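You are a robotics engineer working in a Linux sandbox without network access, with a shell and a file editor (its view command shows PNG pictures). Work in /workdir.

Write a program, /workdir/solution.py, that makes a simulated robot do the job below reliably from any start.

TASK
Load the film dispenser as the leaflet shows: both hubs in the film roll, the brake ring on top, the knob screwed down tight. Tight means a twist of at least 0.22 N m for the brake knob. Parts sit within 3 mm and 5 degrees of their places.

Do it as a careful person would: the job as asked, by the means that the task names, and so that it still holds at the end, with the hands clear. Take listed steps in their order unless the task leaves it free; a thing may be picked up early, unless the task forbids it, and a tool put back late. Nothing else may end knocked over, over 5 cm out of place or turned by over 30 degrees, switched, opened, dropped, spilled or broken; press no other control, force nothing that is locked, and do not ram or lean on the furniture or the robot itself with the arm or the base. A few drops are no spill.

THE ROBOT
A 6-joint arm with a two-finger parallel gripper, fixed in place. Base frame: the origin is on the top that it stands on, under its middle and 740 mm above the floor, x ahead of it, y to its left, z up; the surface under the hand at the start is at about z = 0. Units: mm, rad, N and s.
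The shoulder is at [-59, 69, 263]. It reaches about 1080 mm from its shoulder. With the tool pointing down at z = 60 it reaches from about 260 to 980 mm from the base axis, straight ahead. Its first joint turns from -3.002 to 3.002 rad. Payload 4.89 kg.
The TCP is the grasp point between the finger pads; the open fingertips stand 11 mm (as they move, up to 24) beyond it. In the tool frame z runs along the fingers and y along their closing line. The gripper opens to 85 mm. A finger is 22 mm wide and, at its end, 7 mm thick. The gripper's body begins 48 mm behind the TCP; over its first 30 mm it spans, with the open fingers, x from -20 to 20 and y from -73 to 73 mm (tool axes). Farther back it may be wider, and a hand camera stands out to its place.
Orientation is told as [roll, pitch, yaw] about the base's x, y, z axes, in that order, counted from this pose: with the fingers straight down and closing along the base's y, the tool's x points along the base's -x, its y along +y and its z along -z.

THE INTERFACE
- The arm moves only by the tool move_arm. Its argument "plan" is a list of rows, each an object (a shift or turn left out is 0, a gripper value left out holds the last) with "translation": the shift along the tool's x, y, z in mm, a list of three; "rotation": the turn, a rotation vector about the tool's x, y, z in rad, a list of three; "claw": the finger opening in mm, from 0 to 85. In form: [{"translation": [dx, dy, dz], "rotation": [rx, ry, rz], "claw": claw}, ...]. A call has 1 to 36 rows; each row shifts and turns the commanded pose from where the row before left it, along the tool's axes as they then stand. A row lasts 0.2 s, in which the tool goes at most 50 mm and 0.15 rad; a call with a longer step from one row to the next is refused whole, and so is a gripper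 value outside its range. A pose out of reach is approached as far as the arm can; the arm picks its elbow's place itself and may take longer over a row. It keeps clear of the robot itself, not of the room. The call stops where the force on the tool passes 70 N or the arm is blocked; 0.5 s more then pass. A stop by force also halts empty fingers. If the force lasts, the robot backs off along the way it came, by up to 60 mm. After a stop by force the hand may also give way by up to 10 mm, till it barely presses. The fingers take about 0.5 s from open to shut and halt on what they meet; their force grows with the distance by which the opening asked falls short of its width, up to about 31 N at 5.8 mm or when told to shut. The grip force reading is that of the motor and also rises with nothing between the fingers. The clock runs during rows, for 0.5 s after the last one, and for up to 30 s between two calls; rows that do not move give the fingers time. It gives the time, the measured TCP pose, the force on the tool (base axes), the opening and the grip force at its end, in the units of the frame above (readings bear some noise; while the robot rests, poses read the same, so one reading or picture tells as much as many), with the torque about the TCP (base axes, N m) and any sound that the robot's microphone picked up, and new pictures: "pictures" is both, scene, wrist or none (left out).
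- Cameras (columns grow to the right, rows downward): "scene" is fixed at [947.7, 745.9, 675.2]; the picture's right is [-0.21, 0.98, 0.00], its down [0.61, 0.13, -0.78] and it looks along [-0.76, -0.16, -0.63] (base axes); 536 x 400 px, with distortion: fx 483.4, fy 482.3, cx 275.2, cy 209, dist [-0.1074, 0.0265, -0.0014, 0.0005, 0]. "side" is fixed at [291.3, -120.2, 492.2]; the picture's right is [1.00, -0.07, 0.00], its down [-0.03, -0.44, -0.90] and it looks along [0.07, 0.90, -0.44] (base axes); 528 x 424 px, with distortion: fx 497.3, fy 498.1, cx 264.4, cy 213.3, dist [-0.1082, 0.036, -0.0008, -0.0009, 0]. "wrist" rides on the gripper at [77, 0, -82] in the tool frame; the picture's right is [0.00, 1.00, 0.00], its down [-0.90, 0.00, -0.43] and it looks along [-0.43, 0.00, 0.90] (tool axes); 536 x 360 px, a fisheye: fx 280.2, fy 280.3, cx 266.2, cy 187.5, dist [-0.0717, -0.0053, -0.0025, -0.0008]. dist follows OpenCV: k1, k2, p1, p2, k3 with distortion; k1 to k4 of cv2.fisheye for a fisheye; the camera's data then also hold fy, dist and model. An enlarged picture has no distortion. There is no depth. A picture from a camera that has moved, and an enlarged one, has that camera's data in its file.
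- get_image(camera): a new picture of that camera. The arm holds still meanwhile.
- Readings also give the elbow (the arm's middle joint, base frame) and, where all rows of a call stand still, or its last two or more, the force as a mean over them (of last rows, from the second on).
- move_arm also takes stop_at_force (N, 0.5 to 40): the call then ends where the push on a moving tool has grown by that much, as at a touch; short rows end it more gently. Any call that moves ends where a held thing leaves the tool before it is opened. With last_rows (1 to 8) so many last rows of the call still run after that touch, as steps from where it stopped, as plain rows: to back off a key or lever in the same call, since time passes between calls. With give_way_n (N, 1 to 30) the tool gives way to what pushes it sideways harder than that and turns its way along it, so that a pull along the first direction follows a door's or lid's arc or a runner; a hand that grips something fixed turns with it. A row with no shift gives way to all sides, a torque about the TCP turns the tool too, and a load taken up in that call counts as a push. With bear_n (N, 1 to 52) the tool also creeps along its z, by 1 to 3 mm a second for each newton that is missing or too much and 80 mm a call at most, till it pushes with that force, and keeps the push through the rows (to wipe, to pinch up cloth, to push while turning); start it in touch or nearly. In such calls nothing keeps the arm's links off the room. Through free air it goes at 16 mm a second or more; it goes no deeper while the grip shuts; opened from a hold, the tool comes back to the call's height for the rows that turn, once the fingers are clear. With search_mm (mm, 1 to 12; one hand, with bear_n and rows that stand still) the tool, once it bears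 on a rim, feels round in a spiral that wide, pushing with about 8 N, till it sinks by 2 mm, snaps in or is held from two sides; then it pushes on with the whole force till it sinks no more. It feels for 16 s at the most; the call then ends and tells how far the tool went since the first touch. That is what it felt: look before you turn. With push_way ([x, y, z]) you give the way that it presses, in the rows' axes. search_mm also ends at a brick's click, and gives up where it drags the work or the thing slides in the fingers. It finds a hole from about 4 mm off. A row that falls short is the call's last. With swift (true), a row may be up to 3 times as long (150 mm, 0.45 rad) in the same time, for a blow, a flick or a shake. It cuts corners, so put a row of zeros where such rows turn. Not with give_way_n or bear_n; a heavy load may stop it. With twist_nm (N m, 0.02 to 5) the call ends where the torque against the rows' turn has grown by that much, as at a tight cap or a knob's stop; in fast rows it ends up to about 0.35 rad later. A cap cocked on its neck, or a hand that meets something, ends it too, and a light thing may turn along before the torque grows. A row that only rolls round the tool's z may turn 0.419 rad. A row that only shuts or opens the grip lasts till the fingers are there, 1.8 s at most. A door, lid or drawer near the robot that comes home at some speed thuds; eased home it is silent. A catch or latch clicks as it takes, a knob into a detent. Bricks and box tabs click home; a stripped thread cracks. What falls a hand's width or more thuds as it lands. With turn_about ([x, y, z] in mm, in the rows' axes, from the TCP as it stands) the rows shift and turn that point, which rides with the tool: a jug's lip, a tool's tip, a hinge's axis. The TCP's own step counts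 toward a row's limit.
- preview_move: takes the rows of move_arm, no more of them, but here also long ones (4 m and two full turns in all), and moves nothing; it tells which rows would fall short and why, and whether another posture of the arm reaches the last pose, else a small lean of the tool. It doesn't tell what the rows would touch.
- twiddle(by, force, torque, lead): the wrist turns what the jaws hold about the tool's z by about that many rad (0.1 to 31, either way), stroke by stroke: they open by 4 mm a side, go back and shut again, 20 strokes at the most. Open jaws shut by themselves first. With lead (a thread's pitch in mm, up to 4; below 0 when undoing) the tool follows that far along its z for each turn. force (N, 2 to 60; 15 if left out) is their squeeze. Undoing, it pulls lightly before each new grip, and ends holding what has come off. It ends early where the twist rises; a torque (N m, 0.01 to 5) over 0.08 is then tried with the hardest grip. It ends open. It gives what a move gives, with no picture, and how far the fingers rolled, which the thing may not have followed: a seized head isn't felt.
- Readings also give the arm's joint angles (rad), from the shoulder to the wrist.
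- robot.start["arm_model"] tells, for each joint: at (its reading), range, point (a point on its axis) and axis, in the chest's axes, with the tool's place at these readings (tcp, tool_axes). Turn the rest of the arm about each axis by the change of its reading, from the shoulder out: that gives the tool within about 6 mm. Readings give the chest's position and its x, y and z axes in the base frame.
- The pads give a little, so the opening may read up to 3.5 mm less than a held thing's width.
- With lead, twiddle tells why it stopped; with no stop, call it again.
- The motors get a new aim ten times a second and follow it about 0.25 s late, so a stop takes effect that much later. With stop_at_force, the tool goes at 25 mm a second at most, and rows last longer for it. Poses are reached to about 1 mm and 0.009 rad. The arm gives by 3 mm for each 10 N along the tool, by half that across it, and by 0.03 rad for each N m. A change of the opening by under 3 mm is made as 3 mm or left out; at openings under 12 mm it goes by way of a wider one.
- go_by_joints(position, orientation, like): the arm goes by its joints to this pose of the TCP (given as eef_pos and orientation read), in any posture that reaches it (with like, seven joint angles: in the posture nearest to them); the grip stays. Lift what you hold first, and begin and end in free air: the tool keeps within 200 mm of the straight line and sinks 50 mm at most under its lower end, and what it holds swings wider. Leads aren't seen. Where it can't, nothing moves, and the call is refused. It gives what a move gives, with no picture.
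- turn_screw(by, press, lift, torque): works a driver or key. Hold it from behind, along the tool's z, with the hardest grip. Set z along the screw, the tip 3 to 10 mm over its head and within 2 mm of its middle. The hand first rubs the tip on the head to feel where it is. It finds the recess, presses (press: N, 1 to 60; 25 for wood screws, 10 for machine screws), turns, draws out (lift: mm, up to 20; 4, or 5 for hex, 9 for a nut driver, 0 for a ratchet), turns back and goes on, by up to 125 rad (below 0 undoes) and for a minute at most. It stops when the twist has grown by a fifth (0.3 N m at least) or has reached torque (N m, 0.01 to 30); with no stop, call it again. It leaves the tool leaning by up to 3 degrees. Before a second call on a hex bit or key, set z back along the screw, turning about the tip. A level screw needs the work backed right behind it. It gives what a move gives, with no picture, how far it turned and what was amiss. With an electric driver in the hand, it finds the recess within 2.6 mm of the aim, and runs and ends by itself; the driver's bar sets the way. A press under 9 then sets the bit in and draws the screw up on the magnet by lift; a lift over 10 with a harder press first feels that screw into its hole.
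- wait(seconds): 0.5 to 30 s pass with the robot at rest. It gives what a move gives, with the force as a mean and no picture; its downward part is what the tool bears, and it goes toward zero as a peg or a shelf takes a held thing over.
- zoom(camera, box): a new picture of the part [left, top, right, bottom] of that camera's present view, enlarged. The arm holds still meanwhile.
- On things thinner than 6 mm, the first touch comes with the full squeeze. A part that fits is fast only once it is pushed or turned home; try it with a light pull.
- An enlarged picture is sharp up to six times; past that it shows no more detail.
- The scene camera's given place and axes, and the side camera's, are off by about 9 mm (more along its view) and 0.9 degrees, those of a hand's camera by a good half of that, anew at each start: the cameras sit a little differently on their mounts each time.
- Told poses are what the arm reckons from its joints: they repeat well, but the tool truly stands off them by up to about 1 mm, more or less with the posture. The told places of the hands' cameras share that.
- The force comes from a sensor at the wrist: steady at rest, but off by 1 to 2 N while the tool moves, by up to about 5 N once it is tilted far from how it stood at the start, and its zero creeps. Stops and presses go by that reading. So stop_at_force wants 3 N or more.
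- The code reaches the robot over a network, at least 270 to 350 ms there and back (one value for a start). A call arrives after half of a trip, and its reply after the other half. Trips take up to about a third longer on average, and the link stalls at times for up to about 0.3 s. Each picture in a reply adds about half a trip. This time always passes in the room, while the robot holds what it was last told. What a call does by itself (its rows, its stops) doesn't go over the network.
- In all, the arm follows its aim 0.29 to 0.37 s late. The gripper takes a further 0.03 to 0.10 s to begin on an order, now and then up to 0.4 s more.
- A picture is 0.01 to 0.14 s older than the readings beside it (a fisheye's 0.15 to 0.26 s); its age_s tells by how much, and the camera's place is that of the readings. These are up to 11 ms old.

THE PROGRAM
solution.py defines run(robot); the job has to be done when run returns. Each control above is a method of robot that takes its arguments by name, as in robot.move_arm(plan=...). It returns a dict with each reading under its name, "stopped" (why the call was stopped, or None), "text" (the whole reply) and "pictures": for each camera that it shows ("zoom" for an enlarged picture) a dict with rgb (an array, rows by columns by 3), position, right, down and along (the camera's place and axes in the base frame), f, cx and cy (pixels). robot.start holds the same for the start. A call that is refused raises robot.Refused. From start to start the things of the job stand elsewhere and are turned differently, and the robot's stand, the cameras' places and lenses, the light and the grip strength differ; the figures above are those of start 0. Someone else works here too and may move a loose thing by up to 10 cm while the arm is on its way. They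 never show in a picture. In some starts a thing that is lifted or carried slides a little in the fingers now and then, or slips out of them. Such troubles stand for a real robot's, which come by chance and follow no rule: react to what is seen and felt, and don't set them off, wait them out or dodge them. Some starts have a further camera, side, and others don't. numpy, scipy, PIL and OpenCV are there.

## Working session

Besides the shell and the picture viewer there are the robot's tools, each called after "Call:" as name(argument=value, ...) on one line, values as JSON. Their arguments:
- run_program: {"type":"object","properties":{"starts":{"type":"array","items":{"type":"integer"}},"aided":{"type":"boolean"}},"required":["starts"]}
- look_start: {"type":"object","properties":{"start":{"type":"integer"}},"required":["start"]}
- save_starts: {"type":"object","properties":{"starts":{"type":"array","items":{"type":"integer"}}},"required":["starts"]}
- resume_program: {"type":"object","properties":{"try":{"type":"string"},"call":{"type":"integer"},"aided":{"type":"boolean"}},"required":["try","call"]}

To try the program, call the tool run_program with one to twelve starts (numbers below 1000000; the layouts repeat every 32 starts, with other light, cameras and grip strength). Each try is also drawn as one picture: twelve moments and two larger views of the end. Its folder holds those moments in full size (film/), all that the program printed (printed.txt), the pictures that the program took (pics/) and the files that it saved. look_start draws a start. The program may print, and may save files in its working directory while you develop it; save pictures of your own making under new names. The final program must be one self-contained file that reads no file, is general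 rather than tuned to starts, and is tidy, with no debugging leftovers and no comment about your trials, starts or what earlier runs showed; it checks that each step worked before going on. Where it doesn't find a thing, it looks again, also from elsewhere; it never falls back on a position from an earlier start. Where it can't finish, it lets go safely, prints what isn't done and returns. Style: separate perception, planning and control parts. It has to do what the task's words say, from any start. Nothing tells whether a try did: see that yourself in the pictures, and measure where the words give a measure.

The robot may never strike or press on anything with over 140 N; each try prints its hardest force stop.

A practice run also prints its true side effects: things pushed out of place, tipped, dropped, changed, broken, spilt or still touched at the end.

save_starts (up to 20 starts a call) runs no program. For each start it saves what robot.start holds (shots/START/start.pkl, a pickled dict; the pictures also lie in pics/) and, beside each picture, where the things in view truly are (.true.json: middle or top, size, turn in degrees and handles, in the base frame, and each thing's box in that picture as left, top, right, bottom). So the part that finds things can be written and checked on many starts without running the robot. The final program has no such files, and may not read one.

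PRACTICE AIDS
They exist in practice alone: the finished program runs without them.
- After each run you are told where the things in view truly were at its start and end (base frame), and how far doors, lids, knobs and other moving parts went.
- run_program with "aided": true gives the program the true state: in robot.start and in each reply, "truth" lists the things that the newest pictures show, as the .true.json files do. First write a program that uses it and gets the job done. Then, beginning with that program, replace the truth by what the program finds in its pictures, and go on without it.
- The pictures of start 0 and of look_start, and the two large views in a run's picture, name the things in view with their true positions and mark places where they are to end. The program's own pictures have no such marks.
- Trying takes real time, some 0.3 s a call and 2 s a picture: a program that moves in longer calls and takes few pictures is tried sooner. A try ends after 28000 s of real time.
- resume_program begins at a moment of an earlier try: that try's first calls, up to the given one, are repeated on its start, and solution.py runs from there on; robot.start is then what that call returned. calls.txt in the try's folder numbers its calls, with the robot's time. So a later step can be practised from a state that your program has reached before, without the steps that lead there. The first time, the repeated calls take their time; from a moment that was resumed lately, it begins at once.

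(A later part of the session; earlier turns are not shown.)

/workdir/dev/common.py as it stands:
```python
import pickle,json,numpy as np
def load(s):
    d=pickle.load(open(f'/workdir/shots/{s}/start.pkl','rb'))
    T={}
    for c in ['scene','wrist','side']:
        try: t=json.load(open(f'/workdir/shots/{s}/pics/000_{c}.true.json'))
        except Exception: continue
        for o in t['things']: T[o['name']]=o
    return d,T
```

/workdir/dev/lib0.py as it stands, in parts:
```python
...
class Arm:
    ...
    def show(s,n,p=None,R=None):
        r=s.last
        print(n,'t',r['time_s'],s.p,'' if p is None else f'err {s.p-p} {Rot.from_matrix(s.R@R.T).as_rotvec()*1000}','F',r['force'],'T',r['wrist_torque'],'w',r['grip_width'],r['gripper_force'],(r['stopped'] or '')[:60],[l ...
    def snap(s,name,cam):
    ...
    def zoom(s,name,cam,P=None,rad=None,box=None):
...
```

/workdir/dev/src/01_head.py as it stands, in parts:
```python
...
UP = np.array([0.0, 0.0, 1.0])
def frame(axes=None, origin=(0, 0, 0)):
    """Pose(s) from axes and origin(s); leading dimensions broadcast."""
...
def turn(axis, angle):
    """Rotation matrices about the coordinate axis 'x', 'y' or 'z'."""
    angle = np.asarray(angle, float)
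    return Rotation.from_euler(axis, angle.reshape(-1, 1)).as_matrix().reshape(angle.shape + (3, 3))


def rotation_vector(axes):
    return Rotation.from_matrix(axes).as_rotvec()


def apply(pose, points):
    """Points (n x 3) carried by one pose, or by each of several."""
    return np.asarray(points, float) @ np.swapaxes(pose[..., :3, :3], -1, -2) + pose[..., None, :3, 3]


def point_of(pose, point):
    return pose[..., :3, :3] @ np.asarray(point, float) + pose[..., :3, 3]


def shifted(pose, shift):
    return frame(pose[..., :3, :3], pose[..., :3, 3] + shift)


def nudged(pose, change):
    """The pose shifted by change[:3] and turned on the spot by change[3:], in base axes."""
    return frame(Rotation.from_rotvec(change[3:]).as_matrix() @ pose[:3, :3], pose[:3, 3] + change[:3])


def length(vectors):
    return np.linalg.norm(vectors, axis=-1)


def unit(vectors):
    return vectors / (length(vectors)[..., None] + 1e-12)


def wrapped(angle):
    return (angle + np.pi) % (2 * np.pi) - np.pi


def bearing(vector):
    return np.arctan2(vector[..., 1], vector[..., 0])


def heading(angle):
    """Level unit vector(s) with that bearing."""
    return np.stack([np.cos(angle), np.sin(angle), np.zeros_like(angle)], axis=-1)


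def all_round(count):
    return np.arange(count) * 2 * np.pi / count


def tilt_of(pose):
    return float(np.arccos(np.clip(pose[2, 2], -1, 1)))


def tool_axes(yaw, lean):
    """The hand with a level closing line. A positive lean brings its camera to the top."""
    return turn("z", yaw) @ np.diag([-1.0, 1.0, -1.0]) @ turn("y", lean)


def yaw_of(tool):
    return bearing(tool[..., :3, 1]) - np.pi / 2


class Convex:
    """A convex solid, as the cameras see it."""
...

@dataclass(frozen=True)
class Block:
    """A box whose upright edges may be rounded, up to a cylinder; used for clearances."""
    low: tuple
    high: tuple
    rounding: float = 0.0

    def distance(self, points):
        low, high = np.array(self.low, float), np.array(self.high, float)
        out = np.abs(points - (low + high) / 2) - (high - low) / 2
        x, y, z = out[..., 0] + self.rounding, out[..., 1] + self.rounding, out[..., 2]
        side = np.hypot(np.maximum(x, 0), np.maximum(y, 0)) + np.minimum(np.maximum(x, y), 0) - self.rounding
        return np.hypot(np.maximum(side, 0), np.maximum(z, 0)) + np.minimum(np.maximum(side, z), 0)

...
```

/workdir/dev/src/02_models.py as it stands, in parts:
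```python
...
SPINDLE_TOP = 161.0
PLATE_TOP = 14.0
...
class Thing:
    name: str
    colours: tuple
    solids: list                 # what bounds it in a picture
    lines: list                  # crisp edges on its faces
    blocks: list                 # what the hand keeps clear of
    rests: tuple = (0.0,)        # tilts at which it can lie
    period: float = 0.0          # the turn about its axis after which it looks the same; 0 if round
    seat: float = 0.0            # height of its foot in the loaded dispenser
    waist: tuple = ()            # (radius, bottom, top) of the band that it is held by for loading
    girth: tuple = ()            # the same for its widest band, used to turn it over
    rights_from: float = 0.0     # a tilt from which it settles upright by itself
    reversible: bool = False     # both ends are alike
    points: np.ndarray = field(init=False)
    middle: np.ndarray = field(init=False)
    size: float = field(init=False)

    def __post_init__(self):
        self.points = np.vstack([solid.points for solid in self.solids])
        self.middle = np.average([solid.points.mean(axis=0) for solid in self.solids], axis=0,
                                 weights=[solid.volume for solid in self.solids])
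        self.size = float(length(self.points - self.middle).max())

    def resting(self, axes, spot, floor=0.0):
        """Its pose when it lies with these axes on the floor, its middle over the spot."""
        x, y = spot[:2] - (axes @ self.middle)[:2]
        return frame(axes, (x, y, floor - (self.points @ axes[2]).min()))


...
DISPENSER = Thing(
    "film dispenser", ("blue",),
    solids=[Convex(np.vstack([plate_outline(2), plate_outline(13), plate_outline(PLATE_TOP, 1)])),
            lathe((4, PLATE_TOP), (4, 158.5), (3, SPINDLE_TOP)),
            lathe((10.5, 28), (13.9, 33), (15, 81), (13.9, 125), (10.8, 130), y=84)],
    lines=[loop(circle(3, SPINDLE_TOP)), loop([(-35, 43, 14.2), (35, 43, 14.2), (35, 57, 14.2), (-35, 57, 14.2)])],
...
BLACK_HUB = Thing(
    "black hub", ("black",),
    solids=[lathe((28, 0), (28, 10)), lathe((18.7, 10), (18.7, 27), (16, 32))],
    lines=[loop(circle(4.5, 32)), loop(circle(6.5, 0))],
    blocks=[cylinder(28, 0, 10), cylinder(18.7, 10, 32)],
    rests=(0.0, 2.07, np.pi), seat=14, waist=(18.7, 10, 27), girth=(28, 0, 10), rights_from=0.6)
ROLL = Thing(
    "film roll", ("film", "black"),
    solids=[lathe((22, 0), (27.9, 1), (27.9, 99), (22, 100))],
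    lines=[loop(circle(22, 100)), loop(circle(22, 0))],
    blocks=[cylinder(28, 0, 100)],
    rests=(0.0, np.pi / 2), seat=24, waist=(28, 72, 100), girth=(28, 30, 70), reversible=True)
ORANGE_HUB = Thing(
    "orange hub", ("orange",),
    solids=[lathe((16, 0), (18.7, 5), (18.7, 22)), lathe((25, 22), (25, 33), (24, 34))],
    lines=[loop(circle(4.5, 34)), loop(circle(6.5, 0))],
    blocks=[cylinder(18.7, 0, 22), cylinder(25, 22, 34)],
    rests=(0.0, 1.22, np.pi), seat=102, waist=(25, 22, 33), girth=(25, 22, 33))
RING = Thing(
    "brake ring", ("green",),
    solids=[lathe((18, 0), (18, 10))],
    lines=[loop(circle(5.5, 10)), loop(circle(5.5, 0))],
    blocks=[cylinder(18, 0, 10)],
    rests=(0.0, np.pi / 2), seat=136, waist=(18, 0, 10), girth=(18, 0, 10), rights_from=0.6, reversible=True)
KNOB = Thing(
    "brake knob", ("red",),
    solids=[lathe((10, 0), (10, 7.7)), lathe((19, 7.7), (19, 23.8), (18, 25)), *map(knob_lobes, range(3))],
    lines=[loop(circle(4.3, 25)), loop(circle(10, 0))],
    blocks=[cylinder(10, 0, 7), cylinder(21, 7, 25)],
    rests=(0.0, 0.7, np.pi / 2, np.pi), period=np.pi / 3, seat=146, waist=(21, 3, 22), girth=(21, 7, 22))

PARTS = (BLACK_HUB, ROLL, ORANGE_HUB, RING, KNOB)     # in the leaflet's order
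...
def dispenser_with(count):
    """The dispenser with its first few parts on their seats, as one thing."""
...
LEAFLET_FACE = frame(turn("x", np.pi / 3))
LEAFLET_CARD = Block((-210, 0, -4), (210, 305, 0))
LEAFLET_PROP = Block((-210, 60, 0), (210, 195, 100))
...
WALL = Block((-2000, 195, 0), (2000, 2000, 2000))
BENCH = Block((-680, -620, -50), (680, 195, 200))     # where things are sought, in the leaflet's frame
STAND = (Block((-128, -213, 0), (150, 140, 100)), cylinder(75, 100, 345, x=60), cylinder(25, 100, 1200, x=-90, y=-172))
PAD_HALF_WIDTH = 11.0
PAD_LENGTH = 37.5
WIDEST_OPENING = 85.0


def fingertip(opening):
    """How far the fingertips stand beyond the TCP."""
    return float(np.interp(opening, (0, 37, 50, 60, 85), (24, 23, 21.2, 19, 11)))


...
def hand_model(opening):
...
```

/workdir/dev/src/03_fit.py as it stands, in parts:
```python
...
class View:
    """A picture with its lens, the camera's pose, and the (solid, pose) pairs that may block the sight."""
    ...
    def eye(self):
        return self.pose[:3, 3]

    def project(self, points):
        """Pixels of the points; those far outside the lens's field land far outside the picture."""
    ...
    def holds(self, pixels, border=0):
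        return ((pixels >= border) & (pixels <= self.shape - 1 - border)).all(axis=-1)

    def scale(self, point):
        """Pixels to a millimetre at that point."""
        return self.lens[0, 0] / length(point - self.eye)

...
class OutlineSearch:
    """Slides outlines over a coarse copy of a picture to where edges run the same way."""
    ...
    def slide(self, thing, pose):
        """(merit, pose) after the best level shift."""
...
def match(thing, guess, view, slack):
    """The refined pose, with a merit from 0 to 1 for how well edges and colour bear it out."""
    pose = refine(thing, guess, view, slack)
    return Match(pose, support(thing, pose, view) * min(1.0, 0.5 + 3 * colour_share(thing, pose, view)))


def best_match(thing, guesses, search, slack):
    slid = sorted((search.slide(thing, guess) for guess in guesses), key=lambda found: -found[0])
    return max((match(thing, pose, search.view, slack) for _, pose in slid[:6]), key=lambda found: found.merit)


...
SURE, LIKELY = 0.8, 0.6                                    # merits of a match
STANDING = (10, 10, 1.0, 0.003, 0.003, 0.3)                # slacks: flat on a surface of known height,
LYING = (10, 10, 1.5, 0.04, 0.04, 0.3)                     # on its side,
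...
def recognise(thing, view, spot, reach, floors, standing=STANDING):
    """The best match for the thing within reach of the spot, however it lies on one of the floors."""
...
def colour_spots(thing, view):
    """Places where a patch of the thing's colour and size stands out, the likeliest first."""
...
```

```bash
cd /workdir && cat > dev/src/04_eyes.py <<'E'

class Eyes:
    """Takes pictures and finds things in them. Positions come from the wrist camera; fixed cameras give hints."""

    def __init__(self, robot, arm, room):
        self.robot, self.arm, self.room = robot, arm, room
        self.fixed = [camera for camera in robot.start["pictures"] if camera != "wrist"]
        self.finder = View(robot.start["pictures"]["wrist"])
        self.mount = np.linalg.inv(arm.pose) @ self.finder.told
        self.mount_error = np.eye(4)
        self.standing = (15, 15, 15, 0.03, 0.03, 0.3)      # loose until the mount is calibrated

    def wrist_view(self, picture, subject):
        view = View(picture, self.mount_error)
        view.blockers = self.room.blockers(subject) + self.arm.blockers(subject)
        return view

    def wide(self, camera="wrist", subject=None):
        picture = self.robot.get_image(camera=camera)["pictures"][camera]
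        if camera == "wrist":
            return self.wrist_view(picture, subject)
        view = View(picture)
        view.blockers = self.room.blockers(subject)
        return view

    def close_up(self, subject, points, margin):
        """An enlarged wrist picture of the points and a margin round them; None if they are out of view."""
        self.finder.pose = self.arm.pose @ self.mount @ self.mount_error
        pixels = self.finder.project(points)
        pixels = pixels[self.finder.holds(pixels)]
        if len(pixels) < len(points) / 3:
            return None
        border = margin * self.finder.scale(points.mean(axis=0)) + 8
        corners = np.clip([pixels.min(axis=0) - border, pixels.max(axis=0) + border], 0, self.finder.shape)
        reply = self.robot.zoom(camera="wrist", box=corners.astype(int).ravel().tolist())
        return self.wrist_view(reply["pictures"]["zoom"], subject)

    def confirm(self, thing, pose, reach, slack=None):
        """The thing's pose if it is seen within reach of this one, else None."""
        view = self.close_up(thing, apply(pose, thing.points), reach)
        if view is None:
            return None
        search = OutlineSearch(view, reach * view.scale(point_of(pose, thing.middle)))
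        slack = slack or (self.standing if tilt_of(pose) < 0.02 else LYING)
        found = max((match(thing, guess, view, slack) for guess in (pose, search.slide(thing, pose)[1])),
                    key=lambda found: found.merit)
        return found.pose if found.merit > LIKELY else None

    def examine(self, thing, spot, reach=45.0):
        """The thing's pose if it lies within reach of the spot in any way, else None."""
        view = self.close_up(thing, spot + thing.size * np.vstack([np.eye(3), -np.eye(3)]), reach)
        if view is None:
            return None
        found = recognise(thing, view, spot, reach, self.room.floors_near(thing, spot), self.standing)
        return found.pose if found.merit > LIKELY else None

    def spots(self, thing, camera):
        spots = colour_spots(thing, self.wide(camera, thing))
        return spots[self.room.on_bench(spots)]

    def scan(self, thing):
        """The thing's pose if it is seen anywhere from here, else None."""
        for spot in self.spots(thing, "wrist")[:3]:
            pose = self.examine(thing, spot)
            if pose is not None:
                return pose
        return None

    def in_hand(self, load):
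        """The load with its pose in the fingers as now seen, or None."""
        part, pose = load.part, self.arm.pose @ load.pose
        view = self.close_up(part, apply(pose, part.points), 12)
        slack = (3, 3, 3, 0.05, 0.05, 0.05)
        found = match(part, pose, view, slack)
        if found.merit < SURE:
            pivot = frame(origin=(0, 0, 12))
            slips = [self.arm.pose @ frame(turn("y", swing), (0, 0, sag)) @ pivot.T.T @ np.linalg.inv(pivot) @ load.pose
                     for swing, sag in product(np.arange(-0.45, 0.5, 0.15), (0, 4, 8))]
            search = OutlineSearch(view, 12 * view.scale(pose[:3, 3]))
            found = max(found, best_match(part, slips, search, slack), key=lambda found: found.merit)
        return Load(part, np.linalg.inv(self.arm.pose) @ found.pose) if found.merit > LIKELY else None

    def calibrate(self, looks):
        """Find how the camera truly sits from (tool pose, seen dispenser pose) pairs; gives the dispenser's pose."""
        marks = np.vstack([DISPENSER.blocks[0].corners(), SPINDLE_TOP * UP, (0, 84, 130)])
        seen = [apply(np.linalg.inv(tool @ self.mount @ self.mount_error) @ pose, marks) for tool, pose in looks]

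        def standing_at(x, y, z, yaw):
            return frame(turn("z", yaw), (x, y, z))

        def misfit(values):
            mount, points = self.mount @ nudged(np.eye(4), values[:6]), apply(standing_at(*values[6:]), marks)
            misses = [(unit(apply(np.linalg.inv(tool @ mount), points)) - unit(sight)) * length(sight)[:, None]
                      for (tool, _), sight in zip(looks, seen)]
            return np.r_[np.ravel(misses), values[:3] / 15, values[3:6] / 0.02, values[8] / 0.5]

        first = looks[0][1]
        values = least_squares(misfit, np.r_[np.zeros(6), first[:2, 3], 0, bearing(first[:3, 0])], loss="soft_l1").x
        self.mount_error, self.standing = nudged(np.eye(4), values[:6]), STANDING
        return standing_at(*values[6:])

E
python - <<'E'
s=open('/workdir/dev/src/04_eyes.py').read()
s=s.replace('''            pivot = frame(origin=(0, 0, 12))
            slips = [self.arm.pose @ frame(turn("y", swing), (0, 0, sag)) @ pivot.T.T @ np.linalg.inv(pivot) @ load.pose
''','''            pads = fingertip(self.arm.opening) - 8
            slips = [self.arm.pose @ frame(turn("y", swing), (pads + sag) * UP) @ shifted(load.pose, -pads * UP)
''')
open('/workdir/dev/src/04_eyes.py','w').write(s)
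s=open('/workdir/dev/src/02_models.py').read()
s=s.replace('''@dataclass
class Hand:''','''@dataclass
class Load:
    """A part in the fingers, with its pose in the tool frame."""
    part: Thing
    pose: np.ndarray


@dataclass
class Hand:''')
s=s.replace('''    size: float = field(init=False)
''','''    size: float = field(init=False)
    skins: list = field(init=False)
''').replace('''.max())

    def resting''','''.max())
        self.skins = [block.skin(min(12, 1.5 * block.rounding)) for block in self.blocks]

    def resting''')
open('/workdir/dev/src/02_models.py','w').write(s)
E
cat > dev/src/05_plan.py <<'E'

# ======================================================================================
# Planning
# ======================================================================================

LEAST_GAP, GOOD_GAP = 3.0, 30.0
TIP_GAP = 2.0                # between the fingertips and what lies under them
STANDOFF = 55.0              # the last stretch to a grip, along the fingers
HOVER = SPINDLE_TOP + 22     # the height of a part's foot while it is carried


class Kinematics:
    """The arm's joints and links for given poses of the tool, from the model that the robot tells."""
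    LINK_RADII = np.array([62, 62, 55, 40, 40, 40, 40, 55, 62, 62])

    def __init__(self, start):
        model = start["arm_model"]
        real = [index for index, axis in enumerate(model["axis"]) if any(axis)]
        point, axis, self.ranges = (np.array(model[key], float)[real] for key in ("point", "axis", "range"))
        self.shoulder = point[0] + start["chest position"]
        self.upper_arm, self.forearm = length(np.cross(np.diff(point[1:4], axis=0), axis[1]))
        self.offset = (point[4] - point[0]) @ axis[1]
        self.wrist = abs((point[5] - point[4]) @ axis[4])
        self.hand = (model["tcp"] - point[4]) @ axis[5]

    def solve(self, tools):
        """Joint angles (n x 6), how far they stay from their limits (n), and centres of the links (n x 10 x 3)."""
        along = tools[:, :3, 2]
        outer = tools[:, :3, 3] - self.hand * along - self.shoulder
        radius = np.maximum(length(outer[:, :2]), self.offset)
        base = bearing(outer) - np.arcsin(self.offset / radius)
        ahead, aside = heading(base), heading(base + np.pi / 2)
        back = unit(np.cross(aside, along))
        inner = outer + self.wrist * back
        out, up = (inner * ahead).sum(axis=1), inner[:, 2]
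        bend = np.arccos(np.clip((out ** 2 + up ** 2 - self.upper_arm ** 2 - self.forearm ** 2)
                                 / (2 * self.upper_arm * self.forearm), -1, 1))
        lift = np.arctan2(out, up) - np.arctan2(self.forearm * np.sin(bend), self.upper_arm + self.forearm * np.cos(bend))
        pitch = np.arctan2(-(along * ahead).sum(axis=1), -along[:, 2])
        roll = np.arctan2(-(back * tools[:, :3, 1]).sum(axis=1), (back * tools[:, :3, 0]).sum(axis=1))
        joints = np.column_stack([base, lift, bend, lift + bend - pitch, np.arccos((along * aside).sum(axis=1)), roll])
        spare = np.minimum(joints - self.ranges[:, 0], self.ranges[:, 1] - joints)
        spare = np.minimum(spare.min(axis=1), radius / self.offset - 1.1)
        elbow = self.upper_arm * (np.sin(lift)[:, None] * ahead + np.cos(lift)[:, None] * UP)
        forearm = [elbow + share * (inner - self.offset * aside - elbow) for share in np.linspace(1, 0, 7)]
        return joints, spare, self.shoulder + np.stack([outer, inner, *forearm, elbow + self.offset * aside], axis=1)

    def roll(self, tool):
        return self.solve(tool[None])[0][0, 5]

    def within_reach(self, tool):
        """The pose, shifted towards the robot or away from it until the joints have room."""
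        outward = heading(bearing(tool[:3, 3] - self.shoulder))
        steps = np.array(sorted(range(-200, 101, 10), key=abs))
        tools = shifted(tool, steps[:, None] * outward)
        return tools[np.minimum(self.solve(tools)[1], 0.2).argmax()]


class Room:
    """Where the leaflet, the dispenser and the loose parts were last seen."""

    def __init__(self):
        self.leaflet = None
        self.places = {}
        self.loaded = 0
        self.landmarks = []      # points that are known to be on the bench

    @property
    def stack(self):
        return dispenser_with(self.loaded)

    @property
    def spindle(self):
        return self.places[self.stack][:3, 3]

    def note(self, thing, pose):
        if thing not in self.places:
            self.landmarks.append(pose[:3, 3] * (1, 1, 0))
        self.places[thing] = pose

    def count_loaded(self, part):
        self.places.pop(part, None)
        pose = self.places.pop(self.stack)
        self.loaded += 1
        self.places[self.stack] = pose

    def fixtures(self):
        fixtures = [(block, np.eye(4)) for block in STAND]
        if self.leaflet is not None:
            card = Block(tuple(np.subtract(LEAFLET_CARD.low, 8)), tuple(np.add(LEAFLET_CARD.high, 8)))
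            fixtures += [(card, self.leaflet @ LEAFLET_FACE), (LEAFLET_PROP, self.leaflet), (WALL, self.leaflet)]
        return fixtures

    def blockers(self, subject):
        blockers = [(solid, pose) for thing, pose in self.places.items() if thing is not subject for solid in thing.solids]
        blockers.append((Convex(STAND[0].corners()), np.eye(4)))
        if self.leaflet is not None:
            blockers.append((Convex(LEAFLET_CARD.corners()), self.leaflet @ LEAFLET_FACE))
        return blockers

    def on_bench(self, points):
        return BENCH.distance(apply(np.linalg.inv(self.leaflet), points)) < 0

    def floors_near(self, thing, spot):
        """The heights of the surfaces that the thing may lie on near the spot."""
        if thing in PARTS and self.stack in self.places:
            local = point_of(np.linalg.inv(self.places[self.stack]), spot * (1, 1, 0))
            if DISPENSER.blocks[0].distance(local) < 30:
                return 0.0, PLATE_TOP
        return (0.0,)

    def free_spots(self, part, shoulder):
        """A few roomy places on the bench at a handy distance from the robot."""
        marks = np.array(self.landmarks)
        spots = np.unique(np.round((marks[:, None, None] + marks[:, None] + marks).reshape(-1, 3) / 90) * 30, axis=0)
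        blocks = self.fixtures() + [(block, pose) for thing, pose in self.places.items() if thing is not part
                                    for block in thing.blocks]
        gap = np.min([block.distance(apply(np.linalg.inv(pose), spots)) for block, pose in blocks], axis=0)
        merit = np.minimum(gap, 150) - 0.5 * np.maximum(np.abs(length(spots[:, :2] - shoulder[:2]) - 560) - 100, 0)
        return spots[np.argsort(-merit)[:9:3]]


@dataclass
class Pick:
    tool: np.ndarray             # where the fingers close
    width: float                 # of the part between them
    release_tilt: float = None   # the part's tilt when it is set down again; None if it goes on the spindle


def waist_grips(part):
    """Tool poses in the part's frame that hold it deep by its waist, at leans that let it onto the spindle."""
    radius, bottom, _ = part.waist
    leans = np.array([0.0]) if part is KNOB else np.arange(-0.9, 0.91, 0.075)
    grips = []
    for lean in leans:
        axes = tool_axes(0.0, lean)
        side = -1 if lean >= 0 else 1                  # the pad's lowest corner
        corner = (-side * PAD_HALF_WIDTH * max(0.0, 1 - abs(lean) / 0.6), 0, bottom + TIP_GAP)
        grips.append(frame(axes, corner - axes @ (side * PAD_HALF_WIDTH, 0, fingertip(2 * radius))))
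    return np.array(grips)


def girth_grips(part):
    """Tool poses in the part's frame that hold it across its widest band, from all sides."""
    radius, bottom, top = part.girth
    tip = fingertip(2 * radius)
    return np.array([frame(axes, (bottom + top) / 2 * UP - axes @ (x, 0, tip - depth))
                     for axes in tool_axes(0.0, all_round(48)) for x, depth in ((0, 11), (0, 6), (-6, 4), (6, 4))])


def upright(part, pose):
    """The same pose, with a part whose ends are alike counted as the right way up."""
    return pose @ frame(turn("x", np.pi), 2 * part.middle) if part.reversible and pose[2, 2] < 0 else pose


def squared(pose):
    """The same pose of a round part, turned about its axis until its y axis is level."""
    return frame(turn("z", bearing(pose[:3, 2])) @ turn("y", tilt_of(pose)), pose[:3, 3])


class Planner:
    """Chooses grips, viewpoints and routes that the arm can reach and that keep it clear of everything."""

    def __init__(self, kinematics, room, arm):
        self.kinematics, self.room, self.arm = kinematics, room, arm

    def gaps(self, tools, links, opening, load=None, places=None):
        """Clearance of each obstacle (rows) from the hand, the arm and the load at each pose (columns)."""
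        hand = hand_model(round(opening))
        cargo = np.vstack([apply(load.pose, skin) for skin in load.part.skins]) if load else np.empty((0, 3))
        outer = np.vstack([hand.skin, hand.tips, cargo])
        backs = np.linalg.inv(tools)

        def from_links(block, back):
            return (block.distance(apply(back, links)) - Kinematics.LINK_RADII).min(axis=1)

        def from_hand(points):
            return np.min([block.distance(points).min(axis=1) for block in hand.blocks], axis=0)

        upper_arm = links[:, -1:] + np.linspace(0, 1, 8)[:, None] * (self.kinematics.shoulder - links[:, -2:-1])
        rows = [np.minimum(apply(tools, hand.skin)[..., 2].min(axis=1), (links[..., 2] - Kinematics.LINK_RADII).min(axis=1)),
                from_hand(apply(backs, upper_arm)) - 65]
        for block, pose in self.room.fixtures():
            back = np.linalg.inv(pose)
            row = from_links(block, back)
            near = block.distance(point_of(back @ tools, -60 * UP)) < 220
            row[near] = np.minimum(row[near], block.distance(apply(back @ tools[near], outer)).min(axis=1))
            rows.append(row)
        for thing, pose in (self.room.places if places is None else places).items():
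            back = np.linalg.inv(pose)
            for block, skin in zip(thing.blocks, thing.skins):
                row = from_links(block, back)
                near = block.distance(point_of(back @ tools, -60 * UP)) < 220
                row[near] = np.min([row[near], from_hand(apply(backs[near] @ pose, skin)),
                                    block.distance(apply(back @ tools[near], cargo)).min(axis=1, initial=np.inf)], axis=0)
                rows.append(row)
        return np.array(rows)

    def cost(self, tools, opening, load=None, places=None):
        """How awkward each of the poses is; infinite where it cannot be taken."""
        flat = tools.reshape(-1, 4, 4)
        joints, spare, links = self.kinematics.solve(flat)
        usable = (spare > 0.1) & (flat[:, 2, 2] < -0.35)
        gaps = self.gaps(flat[usable], links[usable], opening, load, places)
        cost = np.full(len(flat), np.inf)
        cost[usable] = np.where(gaps < LEAST_GAP, np.inf, 6 * np.maximum(1 - gaps / GOOD_GAP, 0) ** 3).sum(axis=0)
        cost += (4 * np.maximum(1 - spare / 0.6, 0) ** 2 + np.arccos(np.clip(-flat[:, 2, 2], -1, 1))
                 + 0.03 * np.abs(joints[:, 5] - self.kinematics.roll(self.arm.pose)))
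        for failed in self.arm.missed:
            cost += 5 * (length(apply(flat, np.eye(3) * 100) - apply(failed, np.eye(3) * 100)).max(axis=1) < 70)
        return cost.reshape(tools.shape[:-2])

    def others(self, part):
        return {thing: pose for thing, pose in self.room.places.items() if thing is not part}

    def threading(self, part, grips):
        """For each grip and each yaw: the tool pose with the part on its seat, and the cost of getting it there."""
        tools = frame(turn("z", all_round(24)), self.room.spindle + part.seat * UP) @ grips[:, None]
        places = self.others(part)
        places[DISPENSER] = places.pop(self.room.stack)
        opening = 2 * part.waist[0] + 20
        cost = self.cost(tools, opening, places=places) + self.cost(self.hover(part, tools), opening, places=places)
        cost += self.cost(shifted(tools, (HOVER - part.seat) * UP), opening, places={})
        if part is KNOB:     # leave the wrist room for the first turn
            cost += 0.5 * np.abs(self.kinematics.solve(tools.reshape(-1, 4, 4))[0][:, 5] + 2).reshape(cost.shape)
        return tools, cost

    @staticmethod
    def hover(part, seated):
        """The pose above and beside the spindle, from which the camera sees its tip past the held part."""
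        return shifted(seated, (HOVER - part.seat) * UP + 40 * heading(yaw_of(seated)))

    def setting_down(self, part, grips, tilt, width):
        """For each grip and each way of resting the part on a free spot: the tool pose and its cost."""
        spots = self.room.free_spots(part, self.kinematics.shoulder)
        rests = np.array([part.resting(axes @ turn("y", lean), spot)
                          for spot in spots for lean in {tilt, -tilt} for axes in turn("z", all_round(8))])
        tools = rests @ grips[:, None]
        return tools, self.gripping_cost(part, tools, width)

    def gripping_cost(self, part, tools, width):
        cost = np.full(tools.shape[:-2], np.inf)
        clear = apply(tools, hand_model(round(width)).tips)[..., 2].min(axis=-1) > 0.3
        opening = approach_opening(width)
        cost[clear] = self.cost(tools[clear], opening, places=self.others(part)) + 5 * np.abs(tools[clear][:, 2, 1])
        clear = np.isfinite(cost)
        cost[clear] += self.cost(tools[clear] @ frame(origin=-STANDOFF * UP), opening, places=self.others(part))
        return cost

    def best_pick(self, part, grips, width, onward, spins):
        """The grip that is handiest both to take and for what follows, as a tool pose; None if there is none."""
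        body = hand_model(round(width)).blocks[4:]
        skin = apply(np.linalg.inv(grips), np.vstack(part.skins))
        grips = grips[np.min([block.distance(skin).min(axis=1) for block in body], axis=0) > 0.5]
        tools = squared(upright(part, self.room.places[part])) @ frame(turn("z", all_round(spins))) @ grips[:, None]
        cost = self.gripping_cost(part, tools, width)
        usable = np.isfinite(cost).any(axis=1)
        cost[usable] += onward(grips[usable])[1].min(axis=1, keepdims=True)
        return cheapest(tools, cost)

    def pick(self, part):
        """How to take the part: for the spindle if it can be, else to set it down in a better way."""
        tilt = tilt_of(upright(part, self.room.places[part]))
        width = 2 * part.waist[0]
        if tilt < 1.0:
            tool = self.best_pick(part, waist_grips(part), width, lambda grips: self.threading(part, grips), 24)
            if tool is not None:
                return Pick(tool, width)
        width = 2 * part.girth[0]
        for release in part.releases:
            if release == part.releases[0] or release < tilt - 0.5:
                tool = self.best_pick(part, girth_grips(part), width, lambda grips: self.setting_down(part, grips, release, width),
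                                      2 if np.sin(tilt) > 0.3 else 16)
                if tool is not None:
                    return Pick(tool, width, release)
        return None

    def viewpoint(self, target, aim, lean=0.0, roll=None):
        """A pose that has the target at the point aim of the tool frame, near that lean and wrist roll if it can be."""
        leans = np.array([-0.6, -0.3, 0.0, 0.3, 0.6])[:, None]
        axes = tool_axes(all_round(24), leans)
        tools = frame(axes, target - axes @ np.array(aim, float))
        cost = self.cost(tools, self.arm.opening, self.arm.load) + 3 * np.abs(leans - lean)
        cost[self.lowest(tools) < HOVER] = np.inf
        if roll is not None:
            cost += np.abs(self.kinematics.solve(tools.reshape(-1, 4, 4))[0][:, 5] - roll).reshape(cost.shape)
        return cheapest(tools, cost)

    def lowest(self, tools):
        """The height of the lowest point of the fingers and their load."""
        points = hand_model(round(self.arm.opening)).tips
        if self.arm.load:
            points = np.vstack([points, apply(self.arm.load.pose, self.arm.load.part.points)])
        return apply(tools, points)[..., 2].min(axis=-1)

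    def sweep(self, start, end):
        """Closely spaced poses from one to the other, turning the way round that the wrist allows."""
        (first, last), _, _ = self.kinematics.solve(np.array([start, end]))
        allowed = (last[0] - first[0]) - (last[5] - first[5])
        swing = allowed + wrapped(yaw_of(end) - yaw_of(start) - allowed)
        rest = rotation_vector((turn("z", swing) @ start[:3, :3]).T @ end[:3, :3])
        shift = end[:3, 3] - start[:3, 3]
        count = int(max(length(shift) / 12, np.hypot(swing, length(rest)) / 0.045)) + 1
        shares = np.arange(1, count + 1)[:, None] / count
        return frame(turn("z", swing * shares[:, 0]) @ start[:3, :3] @ Rotation.from_rotvec(rest * shares).as_matrix(),
                     start[:3, 3] + shares * shift)

    def detours(self, start, goal):
        """Lists of corners to pass on the way, the plainest first."""
        if length((goal - start)[:2, 3]) < 60:
            yield []
        for height, tuck in product((HOVER, 290, 350), (0, 60, 150)):
            ends = [shifted(pose, max(height - self.lowest(pose), 0) * UP) for pose in (start, goal)]
            radii = [length((pose[:3, 3] - self.kinematics.shoulder)[:2]) for pose in ends]
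            ends = [self.kinematics.within_reach(self.at_radius(pose, radius + np.clip(500 - radius, -tuck, tuck)))
                    for pose, radius in zip(ends, radii)]
            yield ends
            way = self.sweep(*ends)
            for radius in (np.mean(radii), 500):
                yield [ends[0], self.at_radius(way[len(way) // 2], radius), ends[1]]

    def at_radius(self, pose, radius):
        out = (pose[:3, 3] - self.kinematics.shoulder) * (1, 1, 0)
        return shifted(pose, radius * unit(out) - out)

    def route(self, goal):
        """Legs of closely spaced poses that lead from here to the goal, or None."""
        start = self.arm.pose
        for corners in self.detours(start, goal):
            legs = [self.sweep(a, b) for a, b in zip([start] + corners, corners + [goal])]
            tools = np.concatenate([start[None]] + legs)
            joints, spare, links = self.kinematics.solve(tools)
            if spare.min() < min(0.06, spare[0] - 0.01) or np.abs(np.diff(joints[:, 5])).max() > 1:
                continue
            gaps = self.gaps(tools, links, self.arm.opening, self.arm.load)
            if (gaps.min(axis=1) > np.minimum(gaps[:, [0, -1]].min(axis=1), 17) - 2).all():
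                return legs
        return None


def approach_opening(width):
    return min(width + 22, WIDEST_OPENING)


def cheapest(tools, cost):
    return tools[np.unravel_index(cost.argmin(), cost.shape)] if np.isfinite(cost).any() else None

E
python - <<'E'
s=open('/workdir/dev/src/02_models.py').read()
s=s.replace("    rights_from: float = 0.0     # a tilt from which it settles upright by itself\n","    releases: tuple = (0.0,)     # tilts at which it can be set down while it is turned upright, the best first\n")
s=s.replace("girth=(28, 0, 10), rights_from=0.6)","girth=(28, 0, 10), releases=(0.3, 0.6, 1.8, 2.07))")
s=s.replace("girth=(25, 22, 33))","girth=(25, 22, 33), releases=(0.0, 1.22, 1.57, 1.85))")
s=s.replace("rights_from=0.6, reversible","releases=(0.0, 0.3, 0.6),\n    reversible")
s=s.replace("girth=(21, 7, 22))","girth=(21, 10, 22),\n    releases=(0.0, np.pi / 2, 1.75))")
open('/workdir/dev/src/02_models.py','w').write(s)
E
cat > dev/plan.py <<'E'
import sys,pickle,time; sys.path.insert(0,'dev')
exec(''.join(open(f'dev/src/{f}').read() for f in['01_head.py','02_models.py','03_fit.py','04_eyes.py','05_plan.py']))
from common import load
np.set_printoptions(precision=2,suppress=True,linewidth=200)
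K={'black hub':BLACK_HUB,'stretch film roll':ROLL,'orange hub':ORANGE_HUB,'brake ring':RING,'brake knob':KNOB}
LF=pickle.load(open('dev/leaf.pkl','rb'))
class A: missed=[]; load=None; opening=85
def setup(s):
    d,T=load(s); kin=Kinematics(d); room=Room(); room.leaflet=LF[s]; a=A(); a.pose=frame(tool_axes(0,0),d['eef_pos'])
    D=T['film dispenser']; R=turn('z',np.radians(D['yaw'])); room.note(room.stack,frame(R,np.array(D['centre'])*[1,1,0]+R@[0,-27.5,0]))
    for n,k in K.items(): room.note(k,frame(origin=np.array(T[n]['centre'])*[1,1,0]))
    return d,kin,room,a,Planner(kin,room,a)
def go(pl,g):
    if g is None: return 'N'
    r=pl.route(g); pl.arm.pose=g
    return 'X' if r is None else str(len(r))
if __name__=='__main__':
  for s in range(32):
    d,kin,room,a,pl=setup(s); t=time.time()
    if s==0: print(kin.solve(a.pose[None])[0],d['joint angles'])
    line=f'{s} '+go(pl,pl.viewpoint(point_of(room.leaflet,(0,-60,60)),(-30,0,330),0.0))
    for aim,lean,roll in(((-25,0,220),0,0),((10,60,170),.3,-1.8),((-50,-60,240),0,1.8)):
        line+=go(pl,pl.viewpoint(point_of(room.places[room.stack],(0,25,60)),aim,lean,roll))
    for part in PARTS:
        p=pl.pick(part); line+=' | '
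        if p is None or p.release_tilt is not None: line+='NOPICK'; room.count_loaded(part); continue
        a.opening=approach_opening(p.width); line+=go(pl,p.tool@frame(origin=-STANDOFF*UP))
        j,sp,l=kin.solve(p.tool[None]); g=pl.gaps(p.tool[None],l,a.opening,places=pl.others(part)).min()
        a.load=Load(part,np.linalg.inv(p.tool)@room.places.pop(part)); a.opening=p.width; a.pose=shifted(p.tool,20*UP)
        q=cheapest(*pl.threading(part,np.linalg.inv(a.load.pose)[None])); line+=go(pl,pl.hover(part,q))
        j2,sp2,l=kin.solve(q[None]); pls=pl.others(part); pls[DISPENSER]=pls.pop(room.stack); g2=pl.gaps(q[None],l,a.opening+20,places=pls).min()
        a.load=None; room.count_loaded(part); a.opening+=20; a.pose=shifted(q,max(HOVER-pl.lowest(q),30)*UP)
        line+=go(pl,pl.viewpoint(room.spindle+(part.seat+part.middle[2])*UP,(-10,0,max(130,250-part.seat)),-0.3))
        line+=' l%+.2f s%.2f/%.2f g%2.0f/%2.0f'%(np.arcsin(p.tool[2,0]),sp[0],sp2[0],g,g2)
    print(line,'%.0fs'%(time.time()-t),flush=True)
E
OMP_NUM_THREADS=1 python dev/plan.py
```

```text
[[1.05 0.2  1.58 1.77 1.57 1.05]] [1.045, 0.195, 0.0, 1.578, 1.773, 1.571, 1.045]
0 3331 | 333 l-0.75 s0.91/0.73 g27/15 | 333 l-0.23 s0.57/0.95 g57/ 7 | 331 l-0.00 s0.81/1.08 g67/28 | 331 l-0.00 s0.56/1.09 g43/24 | 331 l+0.00 s0.96/1.06 g29/27 4s
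1 3333 | 333 l-0.75 s0.65/0.43 g30/15 | 333 l-0.68 s0.72/0.63 g100/17 | 331 l-0.00 s0.80/0.38 g67/28 | 331 l+0.22 s0.42/0.56 g32/24 | 331 l+0.00 s0.45/0.41 g25/27 3s
2 3331 | 333 l-0.75 s0.57/0.70 g30/14 | 333 l-0.00 s1.07/0.98 g48/ 5 | 331 l-0.00 s0.55/1.00 g65/28 | 331 l-0.00 s0.97/1.01 g43/24 | 331 l+0.00 s1.07/1.03 g47/27 4s
3 3344 | 333 l-0.75 s0.73/0.81 g30/15 | 333 l-0.30 s0.84/0.94 g80/ 8 | 331 l-0.00 s1.08/0.65 g43/28 | 331 l-0.00 s1.03/0.63 g43/24 | 331 l+0.00 s0.97/0.61 g47/27 3s
4 3333 | 333 l-0.75 s0.69/0.57 g28/15 | 333 l-0.00 s1.04/0.76 g114/ 5 | 331 l-0.23 s0.55/0.62 g51/30 | 331 l-0.00 s0.62/0.79 g43/24 | 331 l+0.00 s1.04/0.81 g43/27 3s
5 3331 | 333 l-0.75 s0.65/0.70 g30/14 | 333 l-0.68 s0.71/1.13 g87/17 | 331 l-0.00 s1.10/1.10 g55/28 | 331 l-0.00 s0.78/1.08 g43/24 | 331 l+0.00 s1.12/1.03 g23/27 3s
6 3331 | 343 l-0.75 s0.49/0.66 g29/14 | 333 l-0.00 s0.98/0.92 g118/ 5 | 331 l-0.00 s1.16/0.94 g67/28 | 331 l+0.30 s0.43/1.21 g40/24 | NOPICK 5s
7 3331 | 333 l-0.75 s0.69/0.89 g30/14 | 333 l-0.00 s1.21/0.78 g81/ 5 | 331 l-0.45 s0.53/1.10 g45/29 | 331 l-0.00 s0.93/0.74 g37/24 | 331 l+0.00 s1.08/0.72 g47/27 3s
8 3331 | 333 l+0.90 s0.84/1.13 g24/14 | 333 l-0.00 s1.00/0.63 g118/ 5 | 331 l-0.00 s0.80/0.66 g35/28 | 331 l+0.22 s0.44/0.83 g23/24 | 331 l+0.00 s0.21/0.68 g41/27 4s
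9 3333 | 333 l+0.90 s0.56/0.49 g31/14 | 333 l-0.00 s1.17/0.83 g95/ 5 | 331 l+0.45 s0.42/1.21 g61/31 | 331 l-0.00 s1.00/0.87 g27/24 | 331 l+0.00 s0.54/0.88 g47/27 3s
10 3344 | 333 l-0.75 s0.70/0.88 g30/14 | 333 l-0.68 s0.71/0.99 g31/17 | 331 l-0.00 s0.70/0.72 g67/28 | 331 l-0.00 s0.96/0.70 g30/24 | 331 l+0.00 s1.17/0.68 g47/27 2s
11 3331 | 333 l-0.75 s0.58/0.73 g30/14 | 333 l-0.00 s0.59/0.65 g85/ 5 | 331 l-0.00 s0.72/0.66 g67/28 | 331 l-0.00 s0.66/0.66 g43/24 | 331 l+0.00 s0.49/0.71 g47/27 3s
12 X333 | 333 l-0.75 s0.72/0.59 g30/15 | 333 l-0.00 s0.98/0.75 g118/ 5 | 331 l-0.00 s0.94/0.77 g47/28 | 331 l-0.00 s0.41/0.79 g31/24 | NOPICK 6s
13 3334 | 333 l-0.75 s0.95/0.67 g30/ 9 | 333 l-0.00 s0.64/0.78 g88/ 5 | 331 l-0.30 s0.57/1.08 g30/31 | 331 l-0.00 s0.82/0.74 g29/24 | 331 l+0.00 s0.77/0.73 g47/27 3s
14 3334 | 333 l-0.75 s0.76/0.71 g30/15 | 333 l-0.68 s0.63/1.01 g59/17 | 331 l-0.00 s0.95/0.76 g33/28 | 331 l-0.00 s1.09/0.75 g43/24 | 331 l+0.00 s0.69/0.73 g47/27 3s
15 3333 | 333 l-0.75 s0.61/0.66 g30/15 | 333 l-0.00 s0.94/0.69 g75/ 5 | 331 l-0.00 s0.85/0.71 g67/28 | 331 l-0.00 s0.76/0.73 g39/24 | 331 l+0.00 s0.13/0.74 g40/27 4s
16 3331 | 333 l-0.75 s0.65/0.65 g30/14 | 333 l-0.68 s0.67/0.79 g31/17 | 331 l-0.00 s1.05/0.96 g53/28 | 331 l-0.00 s0.82/0.94 g43/24 | 331 l+0.00 s0.77/0.93 g47/27 3s
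17 1333 | 333 l-0.75 s0.67/0.56 g30/15 | 333 l-0.00 s0.66/0.75 g114/ 5 | 331 l-0.00 s1.15/0.77 g67/28 | 331 l-0.00 s0.66/0.78 g43/24 | NOPICK 6s
18 3331 | 333 l-0.75 s0.73/0.89 g30/15 | 333 l-0.23 s1.24/0.95 g116/ 7 | 331 l-0.00 s0.82/0.72 g39/28 | 331 l-0.00 s0.96/0.70 g43/24 | 331 l+0.00 s1.00/0.68 g27/27 3s
19 3331 | 333 l-0.68 s0.61/0.51 g38/12 | 333 l-0.00 s0.87/0.81 g51/ 5 | 331 l-0.00 s0.99/0.83 g67/28 | 331 l+0.15 s0.43/0.96 g42/24 | 331 l+0.00 s0.12/0.85 g34/27 4s
20 3333 | 333 l-0.75 s0.59/0.61 g30/14 | 333 l-0.00 s0.65/0.72 g118/ 5 | 331 l-0.00 s0.53/0.72 g67/28 | 331 l+0.30 s0.44/1.33 g40/24 | NOPICK 4s
21 3331 | 333 l-0.75 s0.69/0.75 g30/15 | 333 l-0.00 s0.65/0.60 g29/ 5 | 331 l-0.00 s0.62/0.60 g47/28 | 331 l-0.00 s0.63/0.60 g43/24 | 331 l+0.00 s0.74/1.06 g47/27 4s
22 3331 | 333 l-0.75 s0.65/0.85 g30/14 | 333 l-0.15 s0.59/1.12 g86/ 6 | 331 l-0.15 s0.56/1.16 g39/29 | 331 l-0.00 s1.16/1.06 g28/24 | 331 l+0.00 s0.97/0.97 g47/27 4s
23 3333 | 333 l-0.75 s0.53/0.66 g30/15 | 333 l-0.00 s1.25/0.94 g64/ 5 | 331 l-0.00 s1.01/0.96 g67/28 | 331 l-0.00 s0.81/0.97 g27/24 | 331 l+0.00 s0.24/0.98 g47/27 4s
24 3331 | 333 l-0.75 s0.67/1.03 g30/15 | 333 l-0.68 s0.61/1.15 g100/17 | 331 l-0.00 s0.99/1.14 g48/28 | 331 l-0.00 s1.04/1.14 g32/24 | 331 l+0.00 s0.77/1.11 g47/27 4s
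25 1333 | 333 l+0.90 s0.59/1.06 g34/14 | 333 l-0.00 s1.03/0.81 g118/ 5 | 331 l-0.00 s1.05/0.83 g67/28 | 331 l-0.00 s0.64/0.85 g31/24 | 331 l+0.00 s0.26/0.86 g47/27 4s
26 3331 | 333 l-0.75 s0.91/0.99 g27/14 | 333 l-0.08 s0.65/1.23 g72/ 5 | 331 l-0.30 s0.52/1.21 g64/25 | 331 l-0.00 s0.64/1.26 g37/24 | 331 l+0.00 s1.00/1.12 g28/27 3s
27 3331 | 333 l-0.68 s0.72/0.76 g31/12 | 333 l-0.00 s1.07/1.07 g49/ 5 | 331 l-0.00 s0.58/1.09 g67/28 | 331 l-0.00 s0.71/1.08 g43/24 | 331 l+0.00 s1.02/1.07 g31/27 3s
28 3331 | 333 l-0.75 s0.66/1.01 g25/15 | 333 l-0.00 s0.66/1.08 g76/ 5 | 331 l-0.38 s0.44/1.23 g63/31 | 331 l-0.00 s0.86/1.09 g32/24 | 331 l+0.00 s1.00/1.00 g47/27 3s
29 3333 | 333 l-0.75 s0.65/0.93 g30/15 | 333 l-0.75 s0.59/0.91 g32/21 | 331 l-0.15 s0.58/1.29 g66/28 | 331 l-0.00 s1.16/1.30 g30/24 | 331 l+0.00 s0.71/1.19 g47/27 4s
30 3333 | 333 l+0.90 s0.71/1.14 g34/15 | 333 l-0.00 s1.23/0.72 g118/ 5 | 331 l-0.00 s1.02/0.74 g67/28 | 331 l-0.00 s0.61/0.75 g43/24 | 331 l+0.00 s0.92/0.77 g47/27 3s
31 3333 | 333 l-0.75 s0.43/0.66 g30/15 | 333 l-0.00 s1.14/0.77 g79/ 5 | 331 l+0.30 s0.41/1.02 g64/31 | 331 l-0.00 s1.00/0.80 g43/24 | NOPICK 6s
```

```bash
cd /workdir && python - <<'E'
s=open('dev/src/05_plan.py').read()
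s=s.replace('''        spare = np.minimum(joints - self.ranges[:, 0], self.ranges[:, 1] - joints)
''','''        spare = np.minimum(joints - self.ranges[:, 0], (self.ranges[:, 1] - joints) * (1, 1, 3, 1, 1, 1))
''')
s=s.replace('''def waist_grips(part):
    """Tool poses in the part's frame that hold it deep by its waist, at leans that let it onto the spindle."""
    radius, bottom, _ = part.waist
    leans = np.array([0.0]) if part is KNOB else np.arange(-0.9, 0.91, 0.075)
''','''def waist_grips(part, leans=np.linspace(-0.9, 0.9, 25)):
    """Tool poses in the part's frame that hold it deep by its waist."""
    radius, bottom, _ = part.waist
''')
a=s.index("        width = 2 * part.waist[0]\n        if tilt < 1.0"); b=s.index("    def viewpoint")
s=s[:a]+'''        ways = [(girth_grips(part), part.girth, release) for release in part.releases if release < tilt - 0.3]
        if tilt < 1.0:
            for_spindle = waist_grips(part, [0.0]) if part is KNOB else waist_grips(part)
            ways = [(for_spindle, part.waist, None), (waist_grips(part), part.waist, 0.0)] + ways
        for grips, (radius, _, _), release in ways:
            tool = self.best_pick(part, grips, 2 * radius, release, 2 if np.sin(tilt) > 0.85 else 24)
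            if tool is not None:
                return Pick(tool, 2 * radius, release)
        return None

'''+s[b:]
s=s.replace("def best_pick(self, part, grips, width, onward, spins)","def best_pick(self, part, grips, width, release, spins)")
s=s.replace('''        cost[usable] += onward(grips[usable])[1].min(axis=1, keepdims=True)
''','''        _, onward = (self.threading(part, grips[usable]) if release is None
                     else self.setting_down(part, grips[usable], release, width))
        cost[usable] += onward.min(axis=1, keepdims=True)
''')
s=s.replace('''        """The pose above and beside the spindle, from which the camera sees its tip past the held part."""
        return shifted(seated, (HOVER - part.seat) * UP + 40 * heading(yaw_of(seated)))
''','''        """The pose above and beside the spindle from which the camera sees the dispenser past the held part."""
        above = shifted(seated, (HOVER - part.seat) * UP)
        camera, sight = point_of(above, WRIST_CAMERA), above[..., :3, :3] @ (-0.13, 0, 1)
        seen = camera + sight * (SPINDLE_TOP / 2 - camera[..., 2:]) / np.minimum(sight[..., 2:], -0.3)
        return shifted(above, (self.room.spindle - seen) * (1, 1, 0))
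''').replace('''    @staticmethod
    def hover(part, seated)''','''    def hover(self, part, seated)''')
open('dev/src/05_plan.py','w').write(s)
s=open('dev/src/02_models.py').read()
s=s.replace("WIDEST_OPENING = 85.0\n","WIDEST_OPENING = 85.0\nWRIST_CAMERA = (77, 0, -82)\n").replace("waist=(28, 72, 100)","waist=(28, 75, 100)")
open('dev/src/02_models.py','w').write(s)
E
cat > dev/t.py <<'E'
import sys; sys.path.insert(0,'dev')
from plan import *
d,kin,room,a,pl=setup(12); g=pl.viewpoint(point_of(room.leaflet,(0,-60,60)),(-30,0,330),0.0)
print(d['joint angles'])
for i,c in enumerate(pl.detours(a.pose,g)):
    tools=np.concatenate([a.pose[None]]+[pl.sweep(x,y) for x,y in zip([a.pose]+c,c+[g])]); j,sp,l=kin.solve(tools); G=pl.gaps(tools,l,85)
    print(sp.min(),G.min(1)[:8],G[:8,0],G[:8,-1])
    if i>2: break
d,kin,room,a,pl=setup(4)
gr=waist_grips(BLACK_HUB); t,c=pl.threading(BLACK_HUB,gr); print(np.c_[np.linspace(-.9,.9,25),c.min(1)].T)
E
python dev/t.py
```

```text
[-2.021, 0.742, 0.0, 0.866, 1.606, 1.571, -2.021]
0.8295539260493665 [346.7  361.72 416.47 251.7  -12.36 363.05 488.42 214.21] [346.7  382.18 416.47 251.7    2.72 558.03 594.96 525.44] [416.   362.01 509.23 278.2  121.04 363.05 488.42 214.21]
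0.8295539260493665 [346.7  362.01 416.47 251.7   -5.3  363.05 488.42 214.21] [346.7  382.18 416.47 251.7    2.72 558.03 594.96 525.44] [416.   362.01 509.23 278.2  121.04 363.05 488.42 214.21]
0.8295539260493665 [346.7  342.48 416.47 251.7  -19.01 363.05 488.42 214.21] [346.7  382.18 416.47 251.7    2.72 558.03 594.96 525.44] [416.   362.01 509.23 278.2  121.04 363.05 488.42 214.21]
0.8295539260493665 [346.7  344.32 416.47 251.7  -29.44 363.05 488.42 214.21] [346.7  382.18 416.47 251.7    2.72 558.03 594.96 525.44] [416.   362.01 509.23 278.2  121.04 363.05 488.42 214.21]
[[-0.9  -0.83 -0.75 -0.68 -0.6  -0.53 -0.45 -0.38 -0.3  -0.23 -0.15 -0.08 -0.    0.07  0.15  0.22  0.3   0.37  0.45  0.53  0.6   0.67  0.75  0.82  0.9 ]
 [ 3.78  3.59  3.62  4.13  6.85   inf   inf   inf   inf   inf   inf   inf   inf   inf   inf   inf   inf   inf   inf  6.31   inf   inf  6.29  4.46  3.74]]
```

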